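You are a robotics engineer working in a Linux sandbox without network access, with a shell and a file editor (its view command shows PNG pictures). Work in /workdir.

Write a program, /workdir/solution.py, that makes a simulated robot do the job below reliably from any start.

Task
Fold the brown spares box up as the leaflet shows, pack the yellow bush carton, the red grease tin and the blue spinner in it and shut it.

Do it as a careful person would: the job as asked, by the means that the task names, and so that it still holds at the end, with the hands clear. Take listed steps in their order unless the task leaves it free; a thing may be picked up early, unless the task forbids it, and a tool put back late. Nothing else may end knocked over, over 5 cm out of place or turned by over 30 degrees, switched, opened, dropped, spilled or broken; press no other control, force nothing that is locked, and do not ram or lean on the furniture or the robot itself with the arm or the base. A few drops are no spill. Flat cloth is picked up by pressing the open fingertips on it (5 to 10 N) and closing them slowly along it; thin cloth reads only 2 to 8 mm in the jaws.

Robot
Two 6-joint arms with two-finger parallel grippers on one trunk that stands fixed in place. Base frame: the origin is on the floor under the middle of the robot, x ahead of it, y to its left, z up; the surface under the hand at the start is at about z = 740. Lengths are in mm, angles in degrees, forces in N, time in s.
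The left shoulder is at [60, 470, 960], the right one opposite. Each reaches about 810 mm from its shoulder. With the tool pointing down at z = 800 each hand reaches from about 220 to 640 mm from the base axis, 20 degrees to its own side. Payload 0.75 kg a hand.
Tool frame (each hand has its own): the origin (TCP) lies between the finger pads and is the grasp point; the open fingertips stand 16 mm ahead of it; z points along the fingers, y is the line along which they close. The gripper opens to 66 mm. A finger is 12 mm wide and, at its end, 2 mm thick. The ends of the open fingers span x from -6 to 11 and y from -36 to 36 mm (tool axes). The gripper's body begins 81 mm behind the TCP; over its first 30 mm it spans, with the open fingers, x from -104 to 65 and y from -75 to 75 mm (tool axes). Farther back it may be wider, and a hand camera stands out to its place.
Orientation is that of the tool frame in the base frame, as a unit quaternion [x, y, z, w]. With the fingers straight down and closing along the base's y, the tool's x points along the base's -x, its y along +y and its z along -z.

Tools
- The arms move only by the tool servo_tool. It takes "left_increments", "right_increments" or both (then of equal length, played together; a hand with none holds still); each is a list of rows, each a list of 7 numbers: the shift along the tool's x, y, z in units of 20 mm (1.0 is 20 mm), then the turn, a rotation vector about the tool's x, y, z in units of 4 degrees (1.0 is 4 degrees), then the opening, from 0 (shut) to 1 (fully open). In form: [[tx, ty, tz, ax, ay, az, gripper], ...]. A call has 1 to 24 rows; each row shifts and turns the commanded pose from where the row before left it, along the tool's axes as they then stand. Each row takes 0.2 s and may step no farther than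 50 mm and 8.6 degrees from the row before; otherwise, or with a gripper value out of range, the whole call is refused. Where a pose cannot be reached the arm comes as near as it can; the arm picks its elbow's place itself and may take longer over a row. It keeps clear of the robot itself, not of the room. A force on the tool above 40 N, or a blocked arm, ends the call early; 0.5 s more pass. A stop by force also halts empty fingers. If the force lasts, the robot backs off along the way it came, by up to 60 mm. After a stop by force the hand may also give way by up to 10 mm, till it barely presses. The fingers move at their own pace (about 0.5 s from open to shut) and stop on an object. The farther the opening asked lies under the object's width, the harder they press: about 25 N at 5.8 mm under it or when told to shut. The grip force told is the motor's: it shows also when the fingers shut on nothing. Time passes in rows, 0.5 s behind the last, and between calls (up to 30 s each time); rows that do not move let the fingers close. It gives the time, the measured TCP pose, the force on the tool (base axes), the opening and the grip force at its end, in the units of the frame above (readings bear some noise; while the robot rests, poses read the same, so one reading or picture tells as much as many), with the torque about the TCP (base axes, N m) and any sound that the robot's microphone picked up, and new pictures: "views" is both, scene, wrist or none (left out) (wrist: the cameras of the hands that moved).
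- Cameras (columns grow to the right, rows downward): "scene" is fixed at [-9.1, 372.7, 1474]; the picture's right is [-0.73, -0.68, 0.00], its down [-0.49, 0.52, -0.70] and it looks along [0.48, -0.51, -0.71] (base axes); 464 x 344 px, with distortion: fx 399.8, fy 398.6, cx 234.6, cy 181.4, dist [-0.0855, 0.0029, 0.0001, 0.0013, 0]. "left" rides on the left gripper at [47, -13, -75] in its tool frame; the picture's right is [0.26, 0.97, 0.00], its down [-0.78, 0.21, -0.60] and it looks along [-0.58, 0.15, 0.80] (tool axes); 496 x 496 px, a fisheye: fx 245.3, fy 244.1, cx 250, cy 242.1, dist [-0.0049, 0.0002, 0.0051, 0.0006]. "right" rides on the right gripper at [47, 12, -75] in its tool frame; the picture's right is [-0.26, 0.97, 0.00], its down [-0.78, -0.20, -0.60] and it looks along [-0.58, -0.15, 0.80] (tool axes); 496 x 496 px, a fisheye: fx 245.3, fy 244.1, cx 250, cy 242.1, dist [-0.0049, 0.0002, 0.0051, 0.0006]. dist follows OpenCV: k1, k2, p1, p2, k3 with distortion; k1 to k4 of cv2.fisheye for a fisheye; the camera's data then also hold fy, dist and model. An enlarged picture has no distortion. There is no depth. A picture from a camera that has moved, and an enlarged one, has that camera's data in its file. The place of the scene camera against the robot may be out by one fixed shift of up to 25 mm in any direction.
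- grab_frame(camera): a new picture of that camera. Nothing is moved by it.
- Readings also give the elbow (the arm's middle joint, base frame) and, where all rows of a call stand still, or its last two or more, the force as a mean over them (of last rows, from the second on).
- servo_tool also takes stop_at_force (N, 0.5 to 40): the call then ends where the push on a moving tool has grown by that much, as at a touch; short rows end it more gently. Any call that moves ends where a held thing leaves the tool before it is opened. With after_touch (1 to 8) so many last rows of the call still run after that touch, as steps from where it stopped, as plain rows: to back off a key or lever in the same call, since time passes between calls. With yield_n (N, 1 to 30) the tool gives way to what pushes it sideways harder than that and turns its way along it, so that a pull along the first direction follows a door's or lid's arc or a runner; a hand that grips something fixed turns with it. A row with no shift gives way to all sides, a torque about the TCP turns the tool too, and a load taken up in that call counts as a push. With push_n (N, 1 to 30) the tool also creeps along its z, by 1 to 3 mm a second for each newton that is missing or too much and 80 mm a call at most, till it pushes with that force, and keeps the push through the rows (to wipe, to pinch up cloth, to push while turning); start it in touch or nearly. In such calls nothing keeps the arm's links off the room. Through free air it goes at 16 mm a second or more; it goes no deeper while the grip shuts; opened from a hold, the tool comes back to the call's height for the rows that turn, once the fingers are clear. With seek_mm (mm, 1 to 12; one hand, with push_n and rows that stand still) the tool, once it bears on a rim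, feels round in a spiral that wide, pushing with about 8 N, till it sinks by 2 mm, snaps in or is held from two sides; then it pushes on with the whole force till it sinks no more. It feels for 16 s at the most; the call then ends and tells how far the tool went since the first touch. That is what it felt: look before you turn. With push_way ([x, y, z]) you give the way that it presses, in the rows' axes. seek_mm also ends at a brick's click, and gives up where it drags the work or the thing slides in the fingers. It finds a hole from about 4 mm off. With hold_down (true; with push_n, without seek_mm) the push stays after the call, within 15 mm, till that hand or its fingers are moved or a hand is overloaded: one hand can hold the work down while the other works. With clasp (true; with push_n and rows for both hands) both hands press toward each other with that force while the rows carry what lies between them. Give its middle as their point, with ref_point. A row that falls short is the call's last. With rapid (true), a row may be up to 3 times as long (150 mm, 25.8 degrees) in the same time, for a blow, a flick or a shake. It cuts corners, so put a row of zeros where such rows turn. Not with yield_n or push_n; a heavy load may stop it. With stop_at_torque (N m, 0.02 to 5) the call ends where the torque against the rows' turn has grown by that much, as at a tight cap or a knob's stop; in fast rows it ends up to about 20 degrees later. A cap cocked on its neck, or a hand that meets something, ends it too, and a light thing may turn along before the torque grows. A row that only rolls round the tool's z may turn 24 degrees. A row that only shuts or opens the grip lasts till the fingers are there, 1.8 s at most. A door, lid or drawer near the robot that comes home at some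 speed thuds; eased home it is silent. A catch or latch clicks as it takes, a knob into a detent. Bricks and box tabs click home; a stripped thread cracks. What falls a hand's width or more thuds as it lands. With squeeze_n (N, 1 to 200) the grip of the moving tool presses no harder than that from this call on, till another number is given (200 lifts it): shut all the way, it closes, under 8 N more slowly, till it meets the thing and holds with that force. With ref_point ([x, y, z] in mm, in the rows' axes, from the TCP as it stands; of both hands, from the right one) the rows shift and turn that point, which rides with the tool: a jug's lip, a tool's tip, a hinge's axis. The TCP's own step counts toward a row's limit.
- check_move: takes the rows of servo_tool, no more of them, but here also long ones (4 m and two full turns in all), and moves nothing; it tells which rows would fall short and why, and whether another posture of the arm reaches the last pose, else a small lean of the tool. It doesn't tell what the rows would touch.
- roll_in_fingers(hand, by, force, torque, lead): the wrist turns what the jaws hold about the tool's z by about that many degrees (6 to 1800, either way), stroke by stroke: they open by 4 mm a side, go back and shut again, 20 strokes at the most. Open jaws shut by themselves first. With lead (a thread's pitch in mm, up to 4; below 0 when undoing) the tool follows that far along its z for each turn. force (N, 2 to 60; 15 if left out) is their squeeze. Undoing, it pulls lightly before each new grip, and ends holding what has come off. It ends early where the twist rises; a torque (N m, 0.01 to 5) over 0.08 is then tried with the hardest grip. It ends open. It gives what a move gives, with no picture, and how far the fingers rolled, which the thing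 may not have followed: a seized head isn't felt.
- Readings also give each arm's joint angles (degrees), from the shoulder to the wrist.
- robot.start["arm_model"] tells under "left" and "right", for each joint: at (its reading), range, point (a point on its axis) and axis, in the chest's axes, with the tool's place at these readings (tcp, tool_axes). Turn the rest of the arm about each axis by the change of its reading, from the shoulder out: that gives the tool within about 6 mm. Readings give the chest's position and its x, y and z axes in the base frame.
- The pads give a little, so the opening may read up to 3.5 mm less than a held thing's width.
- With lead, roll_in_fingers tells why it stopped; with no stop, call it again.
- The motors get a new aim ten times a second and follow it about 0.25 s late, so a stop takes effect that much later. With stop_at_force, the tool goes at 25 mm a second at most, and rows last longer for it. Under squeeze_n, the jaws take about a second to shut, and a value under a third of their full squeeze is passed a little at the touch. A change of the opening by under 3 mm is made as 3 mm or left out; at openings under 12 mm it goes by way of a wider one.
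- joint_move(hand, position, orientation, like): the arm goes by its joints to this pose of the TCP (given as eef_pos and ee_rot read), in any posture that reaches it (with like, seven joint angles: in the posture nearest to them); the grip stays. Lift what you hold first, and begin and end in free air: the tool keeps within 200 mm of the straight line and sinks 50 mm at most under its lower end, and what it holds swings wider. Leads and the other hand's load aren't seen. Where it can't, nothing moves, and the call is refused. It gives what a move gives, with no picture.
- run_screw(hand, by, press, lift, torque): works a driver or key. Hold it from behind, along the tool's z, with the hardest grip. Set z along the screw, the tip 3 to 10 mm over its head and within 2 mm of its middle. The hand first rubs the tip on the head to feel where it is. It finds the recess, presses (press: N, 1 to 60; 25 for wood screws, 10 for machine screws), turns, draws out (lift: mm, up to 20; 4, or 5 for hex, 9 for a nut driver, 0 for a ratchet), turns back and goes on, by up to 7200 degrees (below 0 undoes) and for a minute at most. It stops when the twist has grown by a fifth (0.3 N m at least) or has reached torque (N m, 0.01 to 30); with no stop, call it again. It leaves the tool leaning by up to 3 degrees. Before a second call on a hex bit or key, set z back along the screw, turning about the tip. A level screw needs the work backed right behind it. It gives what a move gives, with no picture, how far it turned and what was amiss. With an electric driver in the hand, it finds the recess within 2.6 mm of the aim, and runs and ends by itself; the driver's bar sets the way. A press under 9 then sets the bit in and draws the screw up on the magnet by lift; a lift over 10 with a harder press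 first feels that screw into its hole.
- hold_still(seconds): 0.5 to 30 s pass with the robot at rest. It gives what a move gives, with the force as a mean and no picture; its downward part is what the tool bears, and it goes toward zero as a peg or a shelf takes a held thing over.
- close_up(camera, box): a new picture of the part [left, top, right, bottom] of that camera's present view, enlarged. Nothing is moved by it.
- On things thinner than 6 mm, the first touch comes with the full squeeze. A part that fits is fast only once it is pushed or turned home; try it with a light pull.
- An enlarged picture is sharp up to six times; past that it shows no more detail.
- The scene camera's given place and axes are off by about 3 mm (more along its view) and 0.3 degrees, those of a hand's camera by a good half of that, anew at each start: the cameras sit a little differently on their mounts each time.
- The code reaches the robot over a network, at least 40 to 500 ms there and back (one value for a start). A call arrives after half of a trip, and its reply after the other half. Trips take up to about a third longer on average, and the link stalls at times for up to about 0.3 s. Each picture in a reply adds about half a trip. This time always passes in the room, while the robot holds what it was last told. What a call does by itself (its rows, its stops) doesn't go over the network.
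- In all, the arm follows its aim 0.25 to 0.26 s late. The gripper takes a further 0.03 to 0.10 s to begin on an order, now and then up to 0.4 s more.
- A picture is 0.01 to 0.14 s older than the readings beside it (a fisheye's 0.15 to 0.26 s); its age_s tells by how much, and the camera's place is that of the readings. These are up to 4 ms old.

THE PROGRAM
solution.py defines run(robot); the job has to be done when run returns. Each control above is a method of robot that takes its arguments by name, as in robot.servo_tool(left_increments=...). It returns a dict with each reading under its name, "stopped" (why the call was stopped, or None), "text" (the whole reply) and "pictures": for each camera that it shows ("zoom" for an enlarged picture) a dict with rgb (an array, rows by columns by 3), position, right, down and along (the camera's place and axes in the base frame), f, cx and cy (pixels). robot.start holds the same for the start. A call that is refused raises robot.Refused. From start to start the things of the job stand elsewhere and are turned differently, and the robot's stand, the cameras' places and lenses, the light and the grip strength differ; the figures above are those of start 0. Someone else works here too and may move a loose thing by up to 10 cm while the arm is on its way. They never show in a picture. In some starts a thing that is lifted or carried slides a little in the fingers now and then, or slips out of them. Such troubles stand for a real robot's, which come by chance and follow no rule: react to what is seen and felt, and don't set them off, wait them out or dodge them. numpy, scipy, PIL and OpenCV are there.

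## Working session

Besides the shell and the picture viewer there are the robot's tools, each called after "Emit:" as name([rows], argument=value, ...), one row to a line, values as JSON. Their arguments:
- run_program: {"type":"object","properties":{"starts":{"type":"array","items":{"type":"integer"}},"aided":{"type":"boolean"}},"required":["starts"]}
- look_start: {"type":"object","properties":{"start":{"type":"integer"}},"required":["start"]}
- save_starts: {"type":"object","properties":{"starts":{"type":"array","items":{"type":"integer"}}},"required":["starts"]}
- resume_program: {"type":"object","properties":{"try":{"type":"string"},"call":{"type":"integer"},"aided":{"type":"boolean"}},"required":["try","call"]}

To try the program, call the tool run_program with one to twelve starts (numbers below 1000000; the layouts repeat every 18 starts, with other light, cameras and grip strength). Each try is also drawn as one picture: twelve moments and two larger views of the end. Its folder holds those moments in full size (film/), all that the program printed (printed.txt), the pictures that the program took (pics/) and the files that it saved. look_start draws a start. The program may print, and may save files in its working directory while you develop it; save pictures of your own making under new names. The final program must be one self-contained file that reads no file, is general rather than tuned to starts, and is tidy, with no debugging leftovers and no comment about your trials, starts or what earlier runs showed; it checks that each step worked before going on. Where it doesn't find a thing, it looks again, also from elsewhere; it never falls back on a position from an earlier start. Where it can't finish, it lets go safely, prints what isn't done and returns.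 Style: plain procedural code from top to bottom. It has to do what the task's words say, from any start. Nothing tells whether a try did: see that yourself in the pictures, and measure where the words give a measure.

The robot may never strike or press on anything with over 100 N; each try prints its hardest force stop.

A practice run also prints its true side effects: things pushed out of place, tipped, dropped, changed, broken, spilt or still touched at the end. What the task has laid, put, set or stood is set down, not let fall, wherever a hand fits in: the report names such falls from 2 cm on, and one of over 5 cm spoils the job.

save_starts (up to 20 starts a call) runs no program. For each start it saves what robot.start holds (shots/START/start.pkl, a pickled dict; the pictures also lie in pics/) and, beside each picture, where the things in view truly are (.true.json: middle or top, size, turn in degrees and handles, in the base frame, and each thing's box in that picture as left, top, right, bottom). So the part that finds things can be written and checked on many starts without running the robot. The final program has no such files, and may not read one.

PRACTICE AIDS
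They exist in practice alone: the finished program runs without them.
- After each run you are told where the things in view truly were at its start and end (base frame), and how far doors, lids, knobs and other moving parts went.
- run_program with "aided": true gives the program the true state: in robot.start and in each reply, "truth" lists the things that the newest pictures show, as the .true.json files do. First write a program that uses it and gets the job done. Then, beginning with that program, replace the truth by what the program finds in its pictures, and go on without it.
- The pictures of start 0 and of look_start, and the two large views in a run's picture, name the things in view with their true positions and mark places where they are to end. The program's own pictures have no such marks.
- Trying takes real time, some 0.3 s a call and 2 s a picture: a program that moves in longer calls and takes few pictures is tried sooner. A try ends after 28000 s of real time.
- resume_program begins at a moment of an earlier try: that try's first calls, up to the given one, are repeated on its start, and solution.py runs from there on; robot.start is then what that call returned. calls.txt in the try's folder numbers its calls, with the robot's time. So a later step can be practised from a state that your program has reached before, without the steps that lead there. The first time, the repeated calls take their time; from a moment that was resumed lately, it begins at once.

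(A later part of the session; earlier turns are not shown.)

```bash
cd /workdir; cat src/e_fold.py
```

```text
# ---------------------------------------------------------------- folding

SIDE_HEIGHT = 50.8
CLEAR_OF_LID = (vec(0, 81.5, 53), down(-35))
FRONT_SEATED = {'front wall': 90, 'wall top': 83, 'inner wall': 96, 'near side': 89, 'far side': 89,
                'near front ear': 90, 'far front ear': 90}
LID_SHUT = {'back wall': 88, 'lid': 90, 'tuck flap': 89}
FRONT_SPRUNG = {'front wall': 46, 'wall top': 56, 'inner wall': 59}


def on_panel(name, point, fingers, closing, changes):
    """A pose of the tip, given on the flat blank, as that panel carries it."""
    axes = np.column_stack([np.cross(closing, fingers), closing, fingers])
    return compose(panel_frames(angles_with(changes))[name], (vec(*point, 0), axes))


def holds_card(hand):
    return 1 < gap(hand) < 8


def crack_side(root, outward, axes, depth, push, brace):
    """Starts a side's crease: one fingertip bears on the floor while the other, lower by depth, pinches the side's edge and lifts it.

    The hand also pushes inward and braces along the crease, so that the bearing finger does not slide.
    Gives the angle at which the side should come to rest, by how long the pinch held.
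    """
    hinge, inset, held, dip, narrow = np.cross(outward, Z), 11, 0, -np.degrees(depth / OPEN), SIDE_HEIGHT - 7

    def pose(lean, opening):
        return pivot + rot(hinge, lean) @ outward * opening / 2, rot(hinge, lean) @ axes

    def closing_line():
        closing = tip('right')[1][:, 1]
        return closing * np.sign(closing @ outward)

    def bearing(share, bracing=0):
        return force_at(-outward * OPEN / 2, share * (bracing * Y - 26 * Z))

    pivot = root - inset * outward + (HALF + 5 * abs(axes[2, 0])) * Z
    position, tilted = pose(dip, OPEN)
    travel('right', position + 70 * Z, tilted, OPEN)
    settle('right', position + 4 * Z, tilted, repeats=4)
    along('right', [(position, tilted, None, bearing(share, brace)) for share in (0, 0.3, 1)], step=2)
    for _ in range(4):
        excess = -closing_line()[2] * OPEN - depth
        if abs(excess) < 0.3:
            break
        tilted = rot(hinge, 0.8 * np.degrees(excess / OPEN)) @ tilted
        to('right', position, tilted)
    pinch = SIDE_HEIGHT + inset - 0.5
    pivot = tip('right')[0] - closing_line() * OPEN / 2
    position = pose(dip, pinch)[0]
    to('right', position, tilted, 0, bearing(1, brace) + force_at(0 * Z, -0.8 * push * outward), squeeze_n=10, rest=4)
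    if abs(gap('right') - pinch) < 6:
        pinch = gap('right')
        pivot, inset = tip('right')[0] - closing_line() * pinch / 2, pinch - SIDE_HEIGHT + 0.5
        for lean in range(2, 31, 4):
            early, turn = np.interp(lean, [14, 24], [1, 0]), rot(hinge, lean)
            position, tilted = pose(lean, inset * cos(lean) + np.sqrt(SIDE_HEIGHT ** 2 - (inset * sin(lean + 2)) ** 2) - 0.5)
            lifting = np.interp(lean, [-2, 12, 25], [0, 6, 3]) * Z - (4.5 + early * (push - 4.5)) * outward
            to('right', position, tilted, narrow,
               bearing(0.8 + 0.2 * early, early * brace) + force_at(turn @ outward * OPEN / 2, turn @ lifting), rest=0)
            if gap('right') < SIDE_HEIGHT - 1:
                break
            held = lean
    clear = position + closing_line() * ((OPEN - pinch) / 2 + 1)
    along('right', [(position, tilted, gap('right'), bearing(0.35)), (clear, tilted, OPEN, bearing(0.2)), (clear + 3 * Z, tilted, OPEN, 0 * Z),
                    (clear - 20 * tilted[:, 2] + 10 * Z, tilted), (clear + 60 * Z, axes)], squeeze_n=200)
    return 0.8 * (held - 11)


def sweep_side(root, outward, axes, start, end, lean, dwell):
    """Gets one open finger under a raised side's edge and sweeps the side over."""
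    hinge, opening = np.cross(outward, Z), 60
    depth = min(11, SIDE_HEIGHT * sin(start) - 1.5)

    def pose(fold):
        turn = rot(hinge, fold)
        pad = turn @ outward * SIDE_HEIGHT - depth * (rot(hinge, -lean - 5) @ Z if fold < 85 - lean else turn @ outward)
        return (root + pad - HALF * turn @ Z - rot(hinge, -lean) @ outward * opening / 2 + 6 * abs(axes[2, 0]) * Z,
                rot(hinge, -lean) @ axes, opening)

    position, tilted, _ = pose(start)
    travel('right', position + 14 * outward + 60 * Z, tilted, opening)
    to('right', position + 14 * outward + 25 * Z, tilted)
    settle('right', position + 9 * outward, tilted, 1.5, 1)
    settle('right', position + 3 * outward, tilted, 1.2, 2, step=3)
    to('right', position, tilted, load=-3 * outward, step=2, rest=2)
    folds = np.r_[np.arange(start, 45, 3), np.linspace(max(start, 45), end, int((end - max(start, 45)) / 6) + 2)]
    along('right', [(*pose(fold), rot(hinge, fold) @ (3 * Z - np.interp(fold, [30, 60], [5, 0]) * outward)) for fold in folds])
    if dwell:
        to('right', *pose(end))
        wait(dwell)
    along('right', [(*pose(fold), 0 * Z) for fold in np.linspace(end, 70, 8)] + [(pose(70)[0] + 45 * Z,)])


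def fold_side(side):
    name = SIDE[side] + ' side'
    root, lean, spot, holder = (vec(81.5, -55, 0), 22, (-35, 50), -30) if side > 0 else (vec(-81.5, -45, 0), 8, (45, 50), -35)
    push, brace = (4, 0) if side > 0 else (9, 5)
    look('right')
    press('left', vec(*spot, HALF), down(holder))
    look('right')
    axes, end = down(lean + 4 * (side > 0), 90 * side), 149
    for deeper in (0, 0.4, 0, 0.8, -0.4) * 3:
        start = angle(name)
        if start > 83 or start > 79 and end > 155:
            lift_off('left')
            return
        if start < 8:
            expect({name: 16})
            raised = crack_side(root, side * X, down(lean, 90 * side), 2.2 - 0.2 * side + deeper, push, brace)
            BOX.update(angles=angles_with({name: max(start, raised)}), expected={})
            look('right', name)
        elif start < 45:
            expect({name: 58})
            sweep_side(root, side * X, axes, max(start - 4, 7), 120, 8, 0)
            look('right', name)
            if angle(name) < 38:
                BOX['angles'][name] = 0
        else:
            expect({name: 86, SIDE[side] + ' front ear': 3 * side - 6, SIDE[side] + ' back ear': 3 * side - 6})
            sweep_side(root, side * X, axes, start - 6, end, 1, 12)
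            look('right', name)
            end = min(end + 4, 157)
    raise Trouble('the ' + name + ' does not stand')


def fold_sides():
    for side in SIDE:
        if angle(SIDE[side] + ' side') < 80:
            fold_side(side)


def fold_ear(hand, side, end):
    """Takes an ear from above, turns it well past its place, and lets it come back."""
    name = SIDE[side] + (' front ear' if end > 0 else ' back ear')

    def pose(fold):
        position, axes = on_panel(name, (side * 112.5, end * 119.5), -side * X, -end * Z, {name: fold})
        toward = within(BOX['frame'], (SHOULDER[hand], np.eye(3)))[0] - position
        return position, rot(np.cross(Z, toward), 3 * (side > 0)) @ axes

    for _ in range(3):
        if angle(name) > 80:
            return
        position, axes = pose(angle(name))
        travel(hand, position + 70 * Z, axes, 30)
        settle(hand, position + 31 * Z, axes, 2)
        settle(hand, position, axes, repeats=1, step=10)
        grip(hand, 0, 16, 5)
        need(holds_card(hand), 'the ' + name + ' is not in the fingers')
        expect({name: 88})
        along(hand, [pose(fold) for fold in np.linspace(angle(name), 70, 10)])
        along(hand, [pose(fold) for fold in np.linspace(76, 149, 12)])
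        wait(12)
        along(hand, [pose(fold) for fold in np.linspace(149, 88, 8)])
        grip(hand, 20, rows=2)
        to(hand, pose(88)[0] + 60 * Z)
        look(hand)
    need(angle(name) > 80, 'the ' + name + ' does not stay folded')


def fold_front_ears():
    look('left')
    press('right', vec(0, -62, HALF), down(38))
    look('left')
    fold_ear('left', -1, 1)
    fold_ear('left', 1, 1)
    lift_off('right')


def hold_by_front(spot, axes):
    """The left hand presses on the top of the front wall, slightly inward so that the box does not tip."""
    lift_off('left')
    spot, excess = touch_down('left', spot, axes, 12)
    if abs(excess) < 6:
        to('left', spot, axes, load=vec(0, -3, -24), rest=2)
    need(length(tip('left')[0] - spot) < 7, 'the fingers did not come down on the front wall')


def fold_back_ears():
    look('right')
    hold_by_front(vec(0, 80, 50), down(-45, -90))
    look('right')
    fold_ear('right', -1, -1)
    fold_ear('right', 1, -1)
    lift_off('left')


def slip_finger_under(hand, edge, end):
    """One hand tips the box up by its near side, so that the other gets a finger under the flat front or back."""
    lifter, spot, lean, rise, tipping = ('right', -20, 22, 20, rot(Y, -2) @ rot(X, 3.5)) if end > 0 else ('left', -40, -15, 12, rot(X, -4))
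    axes = down(-45 * end)
    lower = 30 * end * rot(X, -45 * end) @ Y
    travel(hand, vec(0, edge + 20 * end, 70) - lower, axes, 60)
    settle(hand, vec(0, edge + 15 * end, 4) - lower, axes, 1.5)
    fold = angle('near side')
    position, holding = vec(-81.5 - 28 * cos(fold), spot, 28 * sin(fold)), rot(Y, fold - 90) @ down(lean, 90 * end)
    travel(lifter, position + 70 * Z, holding, 30)
    settle(lifter, position + 35 * Z, holding, 2)
    settle(lifter, position, holding, repeats=1, step=10)
    grip(lifter, 0, 22, 5)
    need(holds_card(lifter), 'the near side is not in the fingers')
    to(lifter, position + rise * Z, tipping @ holding, step=5, turn=1)
    to(hand, vec(0, edge - 19 * end, 4) - lower, axes, step=8)
    to(lifter, position, holding, step=5, turn=1)
    grip(lifter, 24, rows=2)
    to(lifter, position + 60 * Z)


def front_pad(folds, distance, clearance):
    """A point outside the inner wall, that far from its crease, and the wall's direction, for the front's three angles."""
    total = np.cumsum(folds)
    steps = zip((*total, total[2] - 90), (51.3, 6.8, distance, clearance))
    return 86.5 * Y + sum(size * vec(0, cos(way), sin(way)) for way, size in steps), total[2]


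def raise_front():
    def pose(folds, push):
        pad, way = front_pad(folds, 34, 2)
        lean = np.interp(folds[0], [30, 86], [-45, -5])
        return pad - 30 * rot(X, lean) @ Y, down(lean), 60, push * rot(X, way) @ Z

    slip_finger_under('left', 195, 1)
    expect({'front wall': 4})
    look('right')
    press('right', vec(0, -30, HALF), down(38))
    expect({'front wall': 45, 'wall top': 3, 'inner wall': 3})
    for folds in ((8, 14, 22, 32), (42, 54, 66), (76, 86)):
        along('left', [pose((fold, 6, 5), 2) for fold in folds])
    wait(5)
    along('left', [pose((fold, 0, 0), 0) for fold in (75, 60, 45, 38)])
    position, axes = tip('left')
    along('left', [(position - 40 * axes[:, 2],), (vec(0, 200, 150),)])


def rolling_pose(folds, distance, lean, push, clearance=2.5, behind=np.inf):
    """One finger on the inner wall, that far from its crease; the other no farther out than behind."""
    pad, way = front_pad(folds, distance, clearance)
    opening = min(60, behind - pad[1])
    return pad + opening / 2 * rot(X, -lean) @ Y, down(-lean), opening, push * rot(X, way) @ Z * [0, way < 200, 1]


def roll_front():
    """Stands the front wall up against the ears and rolls its top over them."""
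    folds = [angle(name) for name in ('front wall', 'wall top', 'inner wall')]
    position, axes = rolling_pose(folds, 38, 30, 0, 12)[:2]
    travel('left', vec(0, position[1] + 40, 150), axes, 60)
    to('left', position + 40 * Y + 20 * Z, axes)
    settle('left', position, axes, 1.5)
    along('left', [rolling_pose((folds[0] + (88 - folds[0]) * share, 5, 5), 38, 30 - 10 * share, 2.5) for share in np.linspace(0, 1, 5)])
    for top in (14, 24, 36, 50, 65, 80, 92):
        to('left', *rolling_pose((90, top, 12), np.interp(top, [30, 90], [38, 30]), np.interp(top, [14, 80], [20, 0]), 3.5))


def regain_front():
    """Stands a front up again that was rolled and has sprung back: one finger behind the wall, the other over the inner wall."""
    def pose(fold, height, push=0):
        turn = rot(X, fold - 90)
        return 86.5 * Y + turn @ vec(0, -18, height), turn @ down(-15), 44, -push * turn @ Y

    start = angle('front wall') - 10
    travel('left', *pose(start + 10, 130)[:3])
    settle('left', *pose(start, 72)[:2], 2)
    along('left', [pose(start, 44)] + [pose(fold, 44, 2.5) for fold in np.linspace(start + 10, 89, 8)], step=10)


def turn_inner_wall_down():
    """Turns the inner wall down, rocking the pinch so that its tabs ride over the floor toward their slots."""
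    for stage in (((22, 28), (34, 28)), ((44, 30), (54, 32)), ((62, 34),)):
        along('left', [rolling_pose((90, 92, inner), distance, 0, 4, behind=89) for inner, distance in stage], squeeze_n=25)
    to('left', vec(0, 76, 14), down(), 0, -5 * Z, rest=4, squeeze_n=200)
    rock_pinch(12)


def rock_pinch(width):
    def lean_by(lean):
        to('left', vec(0, 88, height) - gap('left') / 2 * rot(X, -lean) @ Y, down(-lean), 0, -5 * Z, rest=3)

    height = tip('left')[0][2]
    for lean in (3, 6, 9, 12, 15):
        lean_by(lean)
        if gap('left') < width:
            break
    lean_by(lean / 2)
    lean_by(0)


def pinch_low():
    """Takes a fresh, hard grip of the double wall just above the floor."""
    opening = gap('left') + 7
    to('left', load=0 * Z)
    grip('left', opening, 9, 3)
    to('left', vec(0, 89.5 - opening / 2, tip('left')[0][2]), down())
    to('left', vec(0, 89.5 - (opening + 4) / 2, 10), down(), opening + 4, step=3)
    to('left', vec(0, 83, 10), down(), 0, rest=5, squeeze_n=200)
    if gap('left') > 8.7:
        rock_pinch(10)


def seat_front():
    """Slides the pinched inner wall down, then presses on the wall's top, till both tabs have clicked into their slots."""
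    for regrips in (2, 1, 0):
        to('left', vec(0, 83.1, tip('left')[0][2]), down(), 0, -5 * Z, squeeze_n=9, rest=3)
        for force in (12, 19):
            if LINK['clicks'] < 2:
                to('left', vec(0, 83.1, tip('left')[0][2] - 1), down(), 0, -force * Z, rest=2)
        if LINK['clicks'] >= 2 or not regrips:
            break
        pinch_low()
    to('left', load=0 * Z)
    grip('left', 16, 9, 3)
    grip('left', 30, rows=3)
    to('left', vec(0, 83, 110))
    for x, force in ((0, 22), (-45, 26), (45, 26)):
        if LINK['clicks'] < 2:
            press('left', vec(x, 82, 54), down(0, -90), force)
            lift_off('left')


def fold_front():
    look('left')
    if angle('front wall') < 25:
        LINK['clicks'] = 0
        raise_front()
    else:
        press('right', vec(0, -30, HALF), down(38))
    for _ in range(4):
        look('left')
        need(angle('front wall') > 25, 'the front wall did not rise')
        expect(FRONT_SPRUNG)
        if angle('front wall') > 75:
            travel('left', vec(0, 80, 100), down(), 24)
            settle('left', vec(0, 80, 62), down())
            to('left', vec(0, 80, 24), step=8)
            pinch_low()
        else:
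            (regain_front if angle('wall top') > 30 else roll_front)()
            turn_inner_wall_down()
        BOX['angles'].update(FRONT_SEATED)
        seat_front()
        if LINK['clicks'] >= 2:
            BOX['expected'] = {}
            look('left')
            lift_off('right')
            return
    raise Trouble('the tabs of the inner wall did not click into their slots')


def fold_back():
    def pose(fold, push):
        lean = np.interp(fold, [30, 90], [45, 35])
        normal = vec(0, sin(fold), cos(fold))
        pad = -86.5 * Y + 238 * vec(0, -cos(fold), sin(fold)) + normal * (push * np.interp(fold, [0, 17, 90], [0, -40, -25]) - 2)
        return pad + 30 * rot(X, lean) @ Y, down(lean), 60, push * normal

    look('right')
    if angle('back wall') > 25:
        return
    slip_finger_under('right', -344, -1)
    expect({'back wall': 2})
    look('left')
    press('left', vec(0, 20, HALF), down(-22))
    expect({'back wall': 38})
    BOX['lid is up'] = True
    for folds in ((20, 26, 34, 44), (54, 66, 78), (88, 97, 102)):
        along('right', [pose(fold, 1) for fold in folds])
    wait(12)
    along('right', [pose(fold, 0) for fold in (80, 70, 60, 50, 44)])
    position, axes = tip('right')
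    along('right', [(position - 50 * axes[:, 2],), (vec(0, -340, 280),)])
    look('right')
    need(angle('back wall') > 25, 'the back wall did not rise')


def fold_wing(side):
    """Takes a wing from the lid's end and turns it well past square, with a fresh grip half way."""
    name = SIDE[side] + ' wing'
    backs, first_slant, slant, end = ((45, 58), 12, 33, 159) if side > 0 else ((60, 55), 22, 33, 159)

    def pose(fold, back, slant):
        return on_panel(name, (side * 113, -271), vec(sin(-side * slant), cos(slant), 0), Z, {name: fold, 'back wall': back, 'lid': 0})

    start, back = angle(name), angle('back wall')
    position, axes = pose(start, back, 0 if start < 50 else slant)
    travel('right', position - 120 * axes[:, 2], axes, 44)
    settle('right', position - 70 * axes[:, 2], axes, 2)
    to('right', position, axes, step=15)
    expect({name: 92, 'back wall': back})
    if start < 50:
        along('right', [(*pose(start, back + (backs[0] - back) * share, first_slant * share), 44 - 34 * share) for share in np.linspace(0, 1, 5)])
        settle('right', *pose(start, backs[0], first_slant), repeats=1)
        grip('right', 0, 20)
        need(holds_card('right'), 'the ' + name + ' is not in the fingers')
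        along('right', [pose(fold, backs[0], first_slant) for fold in np.linspace(start, 76, 11)])
        along('right', [(*pose(70, backs[0], first_slant), 8), pose(70, backs[0], slant)])
        settle('right', *pose(70, backs[0], slant), repeats=1)
    grip('right', 0)
    for folds in (np.linspace(76, 130, 9), (136, 142, 148), (152, end)):
        along('right', [pose(fold, np.interp(fold, [76, 150], backs), slant) for fold in folds])
    wait(9)
    along('right', [pose(end * (1 - 0.4 * share), backs[1] + (back + 6 - backs[1]) * share, slant) for share in np.linspace(0, 1, 9)])
    grip('right', 30, rows=2)
    position, axes = tip('right')
    to('right', position - 100 * axes[:, 2])
    look('right')


def fold_tuck():
    def pose(fold, back):
        return on_panel('tuck flap', (0, -328), vec(sin(15), cos(15), 0), Z, {'tuck flap': fold, 'back wall': back, 'lid': 0})

    start, back, end, low = angle('tuck flap'), angle('back wall'), 132, 26
    position, axes = pose(start, back)
    travel('right', position - 90 * axes[:, 2], axes, 44)
    settle('right', position - 30 * axes[:, 2], axes, 2)
    to('right', position, axes, step=15)
    grip('right', 0, 20)
    need(holds_card('right'), 'the tuck flap is not in the fingers')
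    expect({'tuck flap': 78, 'back wall': back})
    along('right', [pose(fold, back) for fold in np.linspace(start, 80, 12)])
    along('right', [pose(80 + (end - 80) * share, back + (low - back) * share) for share in np.linspace(0, 1, 9)])
    wait(8)
    along('right', [pose(end * (1 - 0.4 * share), low + (back + 4 - low) * share) for share in np.linspace(0, 1, 8)])
    grip('right', 30, rows=2)
    position, axes = tip('right')
    to('right', position - 50 * axes[:, 2])
    look('right')


def fold_lid_flaps():
    if not ARM['left']['load'].any():
        look('left')
        press('left', vec(0, 20, HALF), down(-22))
        expect({'back wall': angle('back wall')})
        look('right')
    for side in (1, -1):
        for _ in range(3):
            if angle(SIDE[side] + ' wing') < 86:
                fold_wing(side)
        need(angle(SIDE[side] + ' wing') >= 86, 'the ' + SIDE[side] + ' wing does not stay folded')
    hold_by_front(*CLEAR_OF_LID)
    for _ in range(3):
        if angle('tuck flap') < 68:
            fold_tuck()
    need(angle('tuck flap') >= 68, 'the tuck flap does not stay folded')


def check_packing():
    """Takes hold for shutting the lid, once the three things are seen to lie clear of where its flaps go."""
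    for checks in (2, 1, 0):
        look('left')
        hold_by_front(*CLEAR_OF_LID)
        expect({'back wall': angle('back wall')})
        view = look('right')
        if angle('lid') > 10 or not checks or all(seen_inside(view, name) and is_clear(name, 73) for name in THINGS):
            return
        pack_things()


def shut_lid():
    """The right hand pushes the lid over; the left guides the tuck flap in behind the front wall."""
    def pose(back, lid, push=1.0, clearance=2):
        origin, axes = panel_frames(angles_with({'back wall': back, 'lid': lid}))['lid']
        return (origin + axes @ vec(0, -273, -clearance), down(np.interp(back + lid, [40, 90, 130, 180], [84, 62, 48, 35])),
                0, push * axes @ Z)

    def push_to(*folds):
        along('right', [pose(90, fold, np.interp(fold, [70, 78], [1.5, 2])) for fold in folds])
        need(length(tip('right')[0] - pose(90, folds[-1])[0]) < 9, 'the lid caught on something')

    check_packing()
    if angle('lid') < 10 and min(angle('near wing'), angle('far wing'), angle('tuck flap')) < 60:
        fold_lid_flaps()
    back, lid = angle('back wall'), angle('lid')
    position, axes = pose(back, lid, 0, 14)[:2]
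    travel('right', vec(0, -350, 260), down(55), 0)
    travel('right', position - 80 * Y + 20 * Z, axes)
    along('right', [(position - 60 * Y, axes), (position, axes)])
    expect({'back wall': 54, 'lid': 52})
    along('right', [pose(fold, lid) for fold in np.linspace(back, 88, 9)])
    for folds in ((8, 16, 26), (32, 36), (40, 44), (48, 52)):
        if folds[0] > lid:
            push_to(*folds)
    to('left', load=0 * Z)
    along('left', [(vec(0, 100, 65),), (vec(0, 108, 82), down(-60))])
    push_to(60, 70)
    to('left', vec(0, 70, 80), down(-60), step=8)
    move({'left': [(vec(0, 74, 62), down(-60))], 'right': [pose(90, 78, 2)]}, step=5)
    need(length(tip('left')[0] - vec(0, 74, 62)) < 9, 'the tuck flap missed its place')
    to('left', vec(0, 130, 90), down(-60))
    push_to(83)
    for fold in (86, 87.5, 89, 90.5):
        if tip('right')[0][2] > 57.5:
            push_to(fold)
    to('right', tip('right')[0] + 30 * Z, load=0 * Z, step=5)
    BOX['angles'].update(LID_SHUT)
    rest('left')
    look('right')
    need(angle('back wall') + angle('lid') > 160, 'the lid sprang open')
    expect(LID_SHUT)
    look('right', 'right')
    need(angle('back wall') + angle('lid') > 172, 'the lid did not stay down')
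```

```bash
cd /workdir; cat src/a_motion.py
```

```text
"""Folds the brown spares box from its flat blank, packs the carton, the tin and the spinner, and shuts it.

Lengths are in mm, angles in degrees, forces in N. A pose is a pair (position, axes). The box frame has its
origin in the middle of the box's floor, x toward the far side, y toward the front wall and z up. Hands are
steered by the point between their fingertips, and in the box frame unless another frame is given.
"""
import re
from contextlib import suppress

import cv2
import numpy as np
from scipy.optimize import least_squares
from scipy.spatial.transform import Rotation

X, Y, Z = np.eye(3)
ROOM = (np.zeros(3), np.eye(3))
HANDS = ('left', 'right')
TABLE_TOP = 740.0
BOARD_TOP = 748.0

LINK = {}
ARM = {}
BOX = {}


class Trouble(Exception):
    """A step did not go as it should."""


def need(condition, complaint):
    if not condition:
        raise Trouble(complaint)


# ---------------------------------------------------------------- geometry

def sin(angle):
    return np.sin(np.radians(angle))


def cos(angle):
    return np.cos(np.radians(angle))


def vec(*parts):
    return np.array(parts, float)


def length(vector):
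    return np.linalg.norm(vector)


def unit(vector):
    return vector / length(vector)


def rotation(vector):
    return cv2.Rodrigues(np.radians(vector))[0]


def rot(axis, angle):
    return rotation(unit(axis) * angle)


def angle_about(axis, start, end):
    return np.degrees(np.arctan2(np.cross(start, end) @ axis, start @ end))


def heading(axes):
    return np.degrees(np.arctan2(axes[1, 0], axes[0, 0]))


def down(lean=0, spin=0):
    """Tool axes with the fingers down, spun about the upright and then leaned about x."""
    return rot(X, lean) @ rot(Z, spin) @ np.diag([-1.0, 1.0, -1.0])


def compose(frame, pose):
    return frame[0] + frame[1] @ pose[0], frame[1] @ pose[1]


def within(frame, pose):
    return frame[1].T @ (pose[0] - frame[0]), frame[1].T @ pose[1]


def flat_pose(x, y, yaw, z=0.0):
    return vec(x, y, z), rot(Z, yaw)


def difference(pose, other):
    """The shift and the rotation vector that lead from other to pose."""
    return np.r_[pose[0] - other[0], Rotation.from_matrix(pose[1] @ other[1].T).as_rotvec(degrees=True)]


def shifted(pose, change):
    return pose[0] + change[:3], rotation(change[3:]) @ pose[1]


# ---------------------------------------------------------------- the arms

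SHOULDER = {'left': vec(60, 470, 960), 'right': vec(60, -470, 960)}
UPPER_ARM, FOREARM, WRIST = 306.0, 300.0, 200.0
TIP = vec(3.5, 0, 16)
OPEN = 66.0
HAND_CORNERS = np.array([(x, y, -97) for x in (-33, 27) for y in (-75, 75)] + [(62, 0, -86), (-115, 0, -100)], float)
# the front and the top of the robot's own platform, with a margin
PLATFORM = (192, 868)
STIFFNESS = vec(75, 280, 215, 78, 37, 10.4)
# What is learnt of each arm from its pictures, with the spread to expect: the zeros of the six joints,
# the place of the shoulder, and the shift and turn of the camera on its mount.
ERROR_SPREAD = np.repeat([2.0, 1.5, 1.5, 0.2], [6, 3, 3, 3])


def upper_joints(hand, wrist):
    """The elbow's place and axis and the forearm's direction for a place of the wrist."""
    reach = wrist - SHOULDER[hand]
    axis = unit(np.cross(Z, reach))
    span = min(length(reach), UPPER_ARM + FOREARM - 1)
    rise = np.degrees(np.arccos((UPPER_ARM ** 2 + span ** 2 - FOREARM ** 2) / (2 * UPPER_ARM * span)))
    elbow = SHOULDER[hand] + UPPER_ARM * rot(axis, -rise) @ unit(reach)
    return elbow, axis, unit(wrist - elbow)


def joint_axes(hand, pose):
    """A point on each joint's axis, and the axes, for a pose of the TCP."""
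    fingers = pose[1][:, 2]
    wrist = pose[0] - WRIST * fingers
    elbow, axis, forearm = upper_joints(hand, wrist)
    return (np.array([SHOULDER[hand], SHOULDER[hand], elbow, wrist, wrist, wrist]),
            np.array([Z, axis, axis, forearm, unit(np.cross(forearm, fingers)), fingers]))


def tcp_of(pose):
    return pose[0] - pose[1] @ TIP, pose[1]


def posture(hand, pose):
    """The wrist's distance from the shoulder and its three angles, for a pose of the tip."""
    points, (_, _, elbow_axis, forearm, pitch_axis, fingers) = joint_axes(hand, tcp_of(pose))
    return vec(length(points[3] - points[0]), angle_about(forearm, elbow_axis, pitch_axis),
               angle_about(pitch_axis, forearm, fingers), angle_about(fingers, pitch_axis, pose[1][:, 1]))


def strain(hand, pose):
    """How far a pose of the tip lies outside the arm's easy range; 0 inside it."""
    span, twist, pitch, roll = posture(hand, pose)
    corners = pose[0] + HAND_CORNERS @ pose[1].T
    return np.maximum([245 - span, span - 565, abs(twist) - 160, pitch - 118, 15 - pitch, abs(roll) - 165,
                       BOARD_TOP + 15 - corners[:, 2].min(), (PLATFORM - corners[:, ::2]).min(1).max()], 0).sum()


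def jacobian(position, points, axes):
    return np.vstack([np.radians(np.cross(axes, position - points)).T, axes.T])


def in_joints(matrix, change):
    weights = vec(1, 1, 1, 4, 4, 4)
    matrix = matrix * weights[:, None]
    return np.linalg.solve(matrix.T @ matrix + 0.05 * np.eye(6), matrix.T @ (change * weights))


def weight_on_joints(position, points, axes):
    """The torque of the arm's own weight about each joint, in rough units."""
    middles = np.array([points[0] + points[2], points[2] + points[3], points[3] + position]) / 2
    masses = vec(1, 1, 1.2)
    return vec(*[masses[first:] @ (np.cross(middles[first:] - point, Z) @ axis) / 1000
                 for first, point, axis in zip((0, 0, 1, 2, 2, 2), points, axes)])


def play_and_sag(position, points, axes):
    """How far each joint trails its command from friction, and how far it sags under the arm's weight."""
    _, shoulder, elbow = weight_on_joints(position, points, axes)[:3]
    return (vec(0.12, 0.16 + 0.67 * abs(shoulder), 0.2 + 0.52 * abs(elbow), 0.18, 0.22, 0.19),
            vec(0, 1.08 * shoulder - 0.13, 0.58 * elbow, 0, 0, 0))


def lead_for_load(pose, points, axes, load):
    """How far each joint's command must lead for the tip to exert this force and torque (N mm)."""
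    tip = pose[0] + pose[1] @ TIP
    return np.degrees((np.cross(axes, tip - points) @ load[:3] + axes @ load[3:]) / 1000 / STIFFNESS)


def true_pose(read, points, axes, errors):
    position, frame = read
    for point, axis, angle in zip(points[::-1], axes[::-1], errors[5::-1]):
        turn = rotation(axis * angle)
        position, frame = point + turn @ (position - point), turn @ frame
    return position + errors[6:9], frame


def as_true(hand, read):
    return true_pose(read, *joint_axes(hand, read), ARM[hand]['errors'])


def as_read(hand, pose):
    read = pose
    for _ in range(3):
        found = as_true(hand, read)
        read = read[0] + pose[0] - found[0], pose[1] @ found[1].T @ read[1]
    return read


# ---------------------------------------------------------------- moving

def call(control, **arguments):
    reply = getattr(LINK['robot'], control)(**arguments)
    if 'left_eef_pos' in reply:
        LINK['reply'] = reply
    LINK['clicks'] += reply['text'].count('click')
    return reply


def reading(hand):
    reply = LINK['reply']
    return vec(*reply[hand + '_eef_pos']), Rotation.from_quat(reply[hand + '_ee_rot']).as_matrix()


def gap(hand):
    return LINK['reply'][hand + '_finger_gap']


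def tip(hand, frame=None):
    return within(frame or BOX['frame'], compose(as_true(hand, reading(hand)), (TIP, np.eye(3))))


def wait(seconds):
    call('hold_still', seconds=seconds)


def play(commands, **options):
    """Sends commands (position, axes, opening), one a row. Gives why and where it was stopped, or None."""
    for first in range(0, len(next(iter(commands.values()))), 24):
        rows = {hand + '_increments': [] for hand in commands}
        for hand, path in commands.items():
            arm = ARM[hand]
            for position, axes, arm['opening'] in path[first:first + 24]:
                change = difference((position, axes), arm['command'])
                change /= max(1, length(change[:3]) / 49, length(change[3:]) / 8.5)
                local = change.reshape(2, 3) @ arm['command'][1] / [[20], [4]]
                rows[hand + '_increments'].append([*local.ravel().tolist(), float(np.clip(arm['opening'] / OPEN, 0, 1))])
                arm['command'] = shifted(arm['command'], change)
        reply = call('servo_tool', **rows, **options)
        if reply['stopped']:
            for hand in HANDS:
                pose = reading(hand)
                joints = joint_axes(hand, pose)
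                ARM[hand].update(command=shifted(pose, 0.9 * jacobian(pose[0], *joints) @ play_and_sag(pose[0], *joints)[1]),
                                 anchored=False)
            row = re.search(r'stopped in row (\d+)', reply['text'])
            return reply['text'], first + (int(row[1]) - 1 if row else 0)
        need('out of reach' not in reply['text'], 'a pose was out of reach')
    return None


def anchor(hand):
    """Rows only add to the command, which is not known exactly at first, after a stop or after many rows; this sets it outright."""
    if not ARM[hand]['anchored']:
        position, axes = ARM[hand]['command']
        with suppress(LINK['robot'].Refused):
            call('joint_move', hand=hand, position=position.tolist(), orientation=Rotation.from_matrix(axes).as_quat().tolist(),
                 like=list(LINK['reply'][hand + '_joint angles']))
            ARM[hand]['anchored'] = True


def commands_for(hand, path):
    """The commands that make the soft, sticking joints carry the tip along a path of (position, axes, opening, load)."""
    arm = ARM[hand]
    last = reading(hand)
    joints = joint_axes(hand, last)
    slack, sag = play_and_sag(last[0], *joints)
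    lead = in_joints(jacobian(last[0], *joints), difference(arm['command'], last))
    lead = np.clip(lead - lead_for_load(last, *joints, arm['load']) - sag, -slack - 0.7, slack + 0.7)
    commands = []
    for position, axes, opening, load in path:
        pose = as_read(hand, tcp_of((position, axes)))
        joints = joint_axes(hand, pose)
        matrix = jacobian(pose[0], *joints)
        motion = in_joints(matrix, difference(pose, last))
        slack, sag = play_and_sag(pose[0], *joints)
        slack *= np.interp(-load[2], [6, 12], [1, 0])
        lead = np.where(motion > 0, np.maximum(lead, np.minimum(lead + 8 * motion, slack)),
                        np.minimum(lead, np.maximum(lead + 8 * motion, -slack)))
        lead += (np.clip(lead, -slack, slack) - lead) * (np.minimum(abs(motion), 1) if load[2] > -6 else 1)
        commands.append((*shifted(pose, matrix @ (lead + sag + lead_for_load(pose, *joints, load))), opening))
        last = pose
    arm['load'] = path[-1][3]
    return commands


def filled_in(waypoint, last, frame):
    """A waypoint in the base frame, with what it leaves out taken from the last one."""
    position, axes, opening, load = (*waypoint, None, None, None, None)[:4]
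    return (last[0] if position is None else frame[0] + frame[1] @ position,
            last[1] if axes is None else frame[1] @ axes,
            last[2] if opening is None else opening,
            last[3] if load is None else (np.r_[load, 0, 0, 0][:6].reshape(2, 3) @ frame[1].T).ravel())


def present(hand):
    return (*tip(hand, ROOM), ARM[hand]['opening'], ARM[hand]['load'])


def move(waypoints, frame=None, step=30, turn=6.5, rest=1, **options):
    """Leads each hand's tip through its waypoints (position, axes, opening, load to exert)."""
    last = {hand: present(hand) for hand in waypoints}
    paths = {hand: [] for hand in waypoints}
    for stage in zip(*waypoints.values()):
        goals = {hand: filled_in(point, last[hand], frame or BOX['frame']) for hand, point in zip(waypoints, stage)}
        changes = {hand: difference(goals[hand], last[hand]) for hand in goals}
        count = int(np.ceil(max(max(length(c[:3]) / step, length(c[3:]) / turn, 1) for c in changes.values())))
        for hand, (_, _, opening, load) in last.items():
            paths[hand] += [(*shifted(last[hand], changes[hand] * share), opening + (goals[hand][2] - opening) * share,
                             load + (goals[hand][3] - load) * share) for share in np.arange(1, count + 1) / count]
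        last = goals
    for _ in range(6):
        commands = {hand: commands_for(hand, path) for hand, path in paths.items()}
        stop = play({hand: rows + rows[-1:] * rest for hand, rows in commands.items()}, **options)
        if stop is None:
            return
        need('left the tool' in stop[0], 'a hand met something in its way')
        need(not any(ARM[hand]['carries'] for hand in paths), 'a thing slipped out of the fingers')
        paths = {hand: path[min(stop[1], len(path) - 1):] for hand, path in paths.items()}
        for hand in HANDS:
            if hand not in paths and ARM[hand]['load'].any():
                paths[hand] = [present(hand)] * len(next(iter(paths.values())))
    raise Trouble('a move was stopped again and again')


def along(hand, waypoints, **options):
    move({hand: waypoints}, **options)


def to(hand, position=None, axes=None, opening=None, load=None, **options):
    move({hand: [(position, axes, opening, load)]}, **options)


def settle(hand, position, axes, tolerance=0.8, repeats=3, frame=None, step=30):
    """Goes to a pose, and again while the tip rests off it."""
    for _ in range(repeats + 1):
        to(hand, position, axes, frame=frame, step=step)
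        error = difference(tip(hand, frame), (position, axes))
        if length(error[:3]) < tolerance and length(error[3:]) < tolerance / 2:
            return


def travel(hand, position, axes, opening=None, frame=None):
    """Takes the tip straight through free air while the three wrist joints turn evenly."""
    anchor(hand)
    start, goal = tip(hand, ROOM), compose(frame or BOX['frame'], (position, axes))
    first, last = posture(hand, start)[1:], posture(hand, goal)[1:]
    count = int(max(length(goal[0] - start[0]) / 38, length(difference(goal, start)[3:]) / 6.5, abs(last - first).max() / 7)) + 1
    path, axes = [], start[1]
    for share in np.arange(1, count) / count:
        position = start[0] + (goal[0] - start[0]) * share
        twist, pitch, roll = first + (last - first) * share
        for _ in range(6):
            _, elbow_axis, forearm = upper_joints(hand, position - axes @ (TIP + WRIST * Z))
            pitch_axis = rot(forearm, twist) @ elbow_axis
            fingers = rot(pitch_axis, pitch) @ forearm
            closing = rot(fingers, roll) @ pitch_axis
            wanted = np.column_stack([np.cross(closing, fingers), closing, fingers])
            axes = rotation(0.6 * difference((position, wanted), (position, axes))[3:]) @ axes
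        path.append((position, axes, opening))
    along(hand, path + [(*goal, opening)], frame=ROOM, step=45, turn=8)


def grip(hand, opening, squeeze=200, rows=4):
    """Moves only the fingers."""
    if play({hand: [(*ARM[hand]['command'], opening)] * rows}, squeeze_n=squeeze):
        move({each: [()] for each in HANDS if each == hand or ARM[each]['load'].any()})


def force_at(offset, force):
    return np.r_[force, np.cross(offset, force)]


def touch_down(hand, spot, axes, force):
    """Sets the shut fingers on a spot from above and presses. Gives the spot as the tip should read it, and how much higher it does."""
    spot = spot + 5 * abs(axes[2, 0]) * Z
    travel(hand, vec(*spot[:2], max(spot[2] + 40, 85)), axes, 0)
    to(hand, spot + 25 * Z, axes)
    settle(hand, spot + 6 * Z, axes, 1.5, step=10)
    to(hand, spot, axes, load=-5 * Z, step=3)
    to(hand, load=-force * Z, rest=2)
    return spot, tip(hand)[0][2] - spot[2]


def press(hand, spot, axes, force=26):
    """Keeps the box pressed down at a spot."""
    need(abs(touch_down(hand, spot, axes, force)[1]) < 6, 'the fingers did not come down on the box')


def lift_off(hand):
    """Takes the fingers off what they press on."""
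    if ARM[hand]['load'].any():
        to(hand, load=0 * Z)
        position, axes = tip(hand)
        to(hand, position - 25 * axes[:, 2] + 55 * Z)


def hand_axes(turn, lean):
    """Tool axes that close level, across the heading turn, and lean about the line of closing."""
    return rot(Z, turn) @ rot(Y, lean) @ down()


def shove(start, push):
    """Skims the right hand's shut fingers over the board. Tells whether they got all the way."""
    def trouble(axes):
        return sum(strain('right', compose(BOX['frame'], (position, axes))) for position in (start, start + push))

    leans = [vec(x, y, 0) for x in range(-42, 43, 6) for y in range(-42, 43, 6) if np.hypot(x, y) < 45]
    upright = hand_axes(angle_about(Z, X, push) + 180, 0)
    axes = rotation(min(leans, key=lambda lean: length(lean) + 3 * trouble(rotation(lean) @ upright))) @ upright
    if trouble(axes) > 25:
        return False
    start, excess = touch_down('right', start, axes, 7)
    start[2] += excess * (abs(excess) < 4) + 1
    to('right', start + 6 * Z - 4 * unit(push), axes, load=0 * Z)
    lift = 0
    for way in np.linspace(0, length(push), int(length(push) / 10) + 2):
        to('right', start + unit(push) * way + lift * Z, axes, step=5)
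        offset = tip('right')[0] - start
        lag = way - offset @ unit(push)
        if lag > 12:
            break
        lift += 1 if lag > 4 else -0.6 * offset[2]
    position = tip('right')[0] - 6 * unit(push)
    along('right', [(position + 4 * Z, axes), (position + 70 * Z,)])
    return lag <= 12
```

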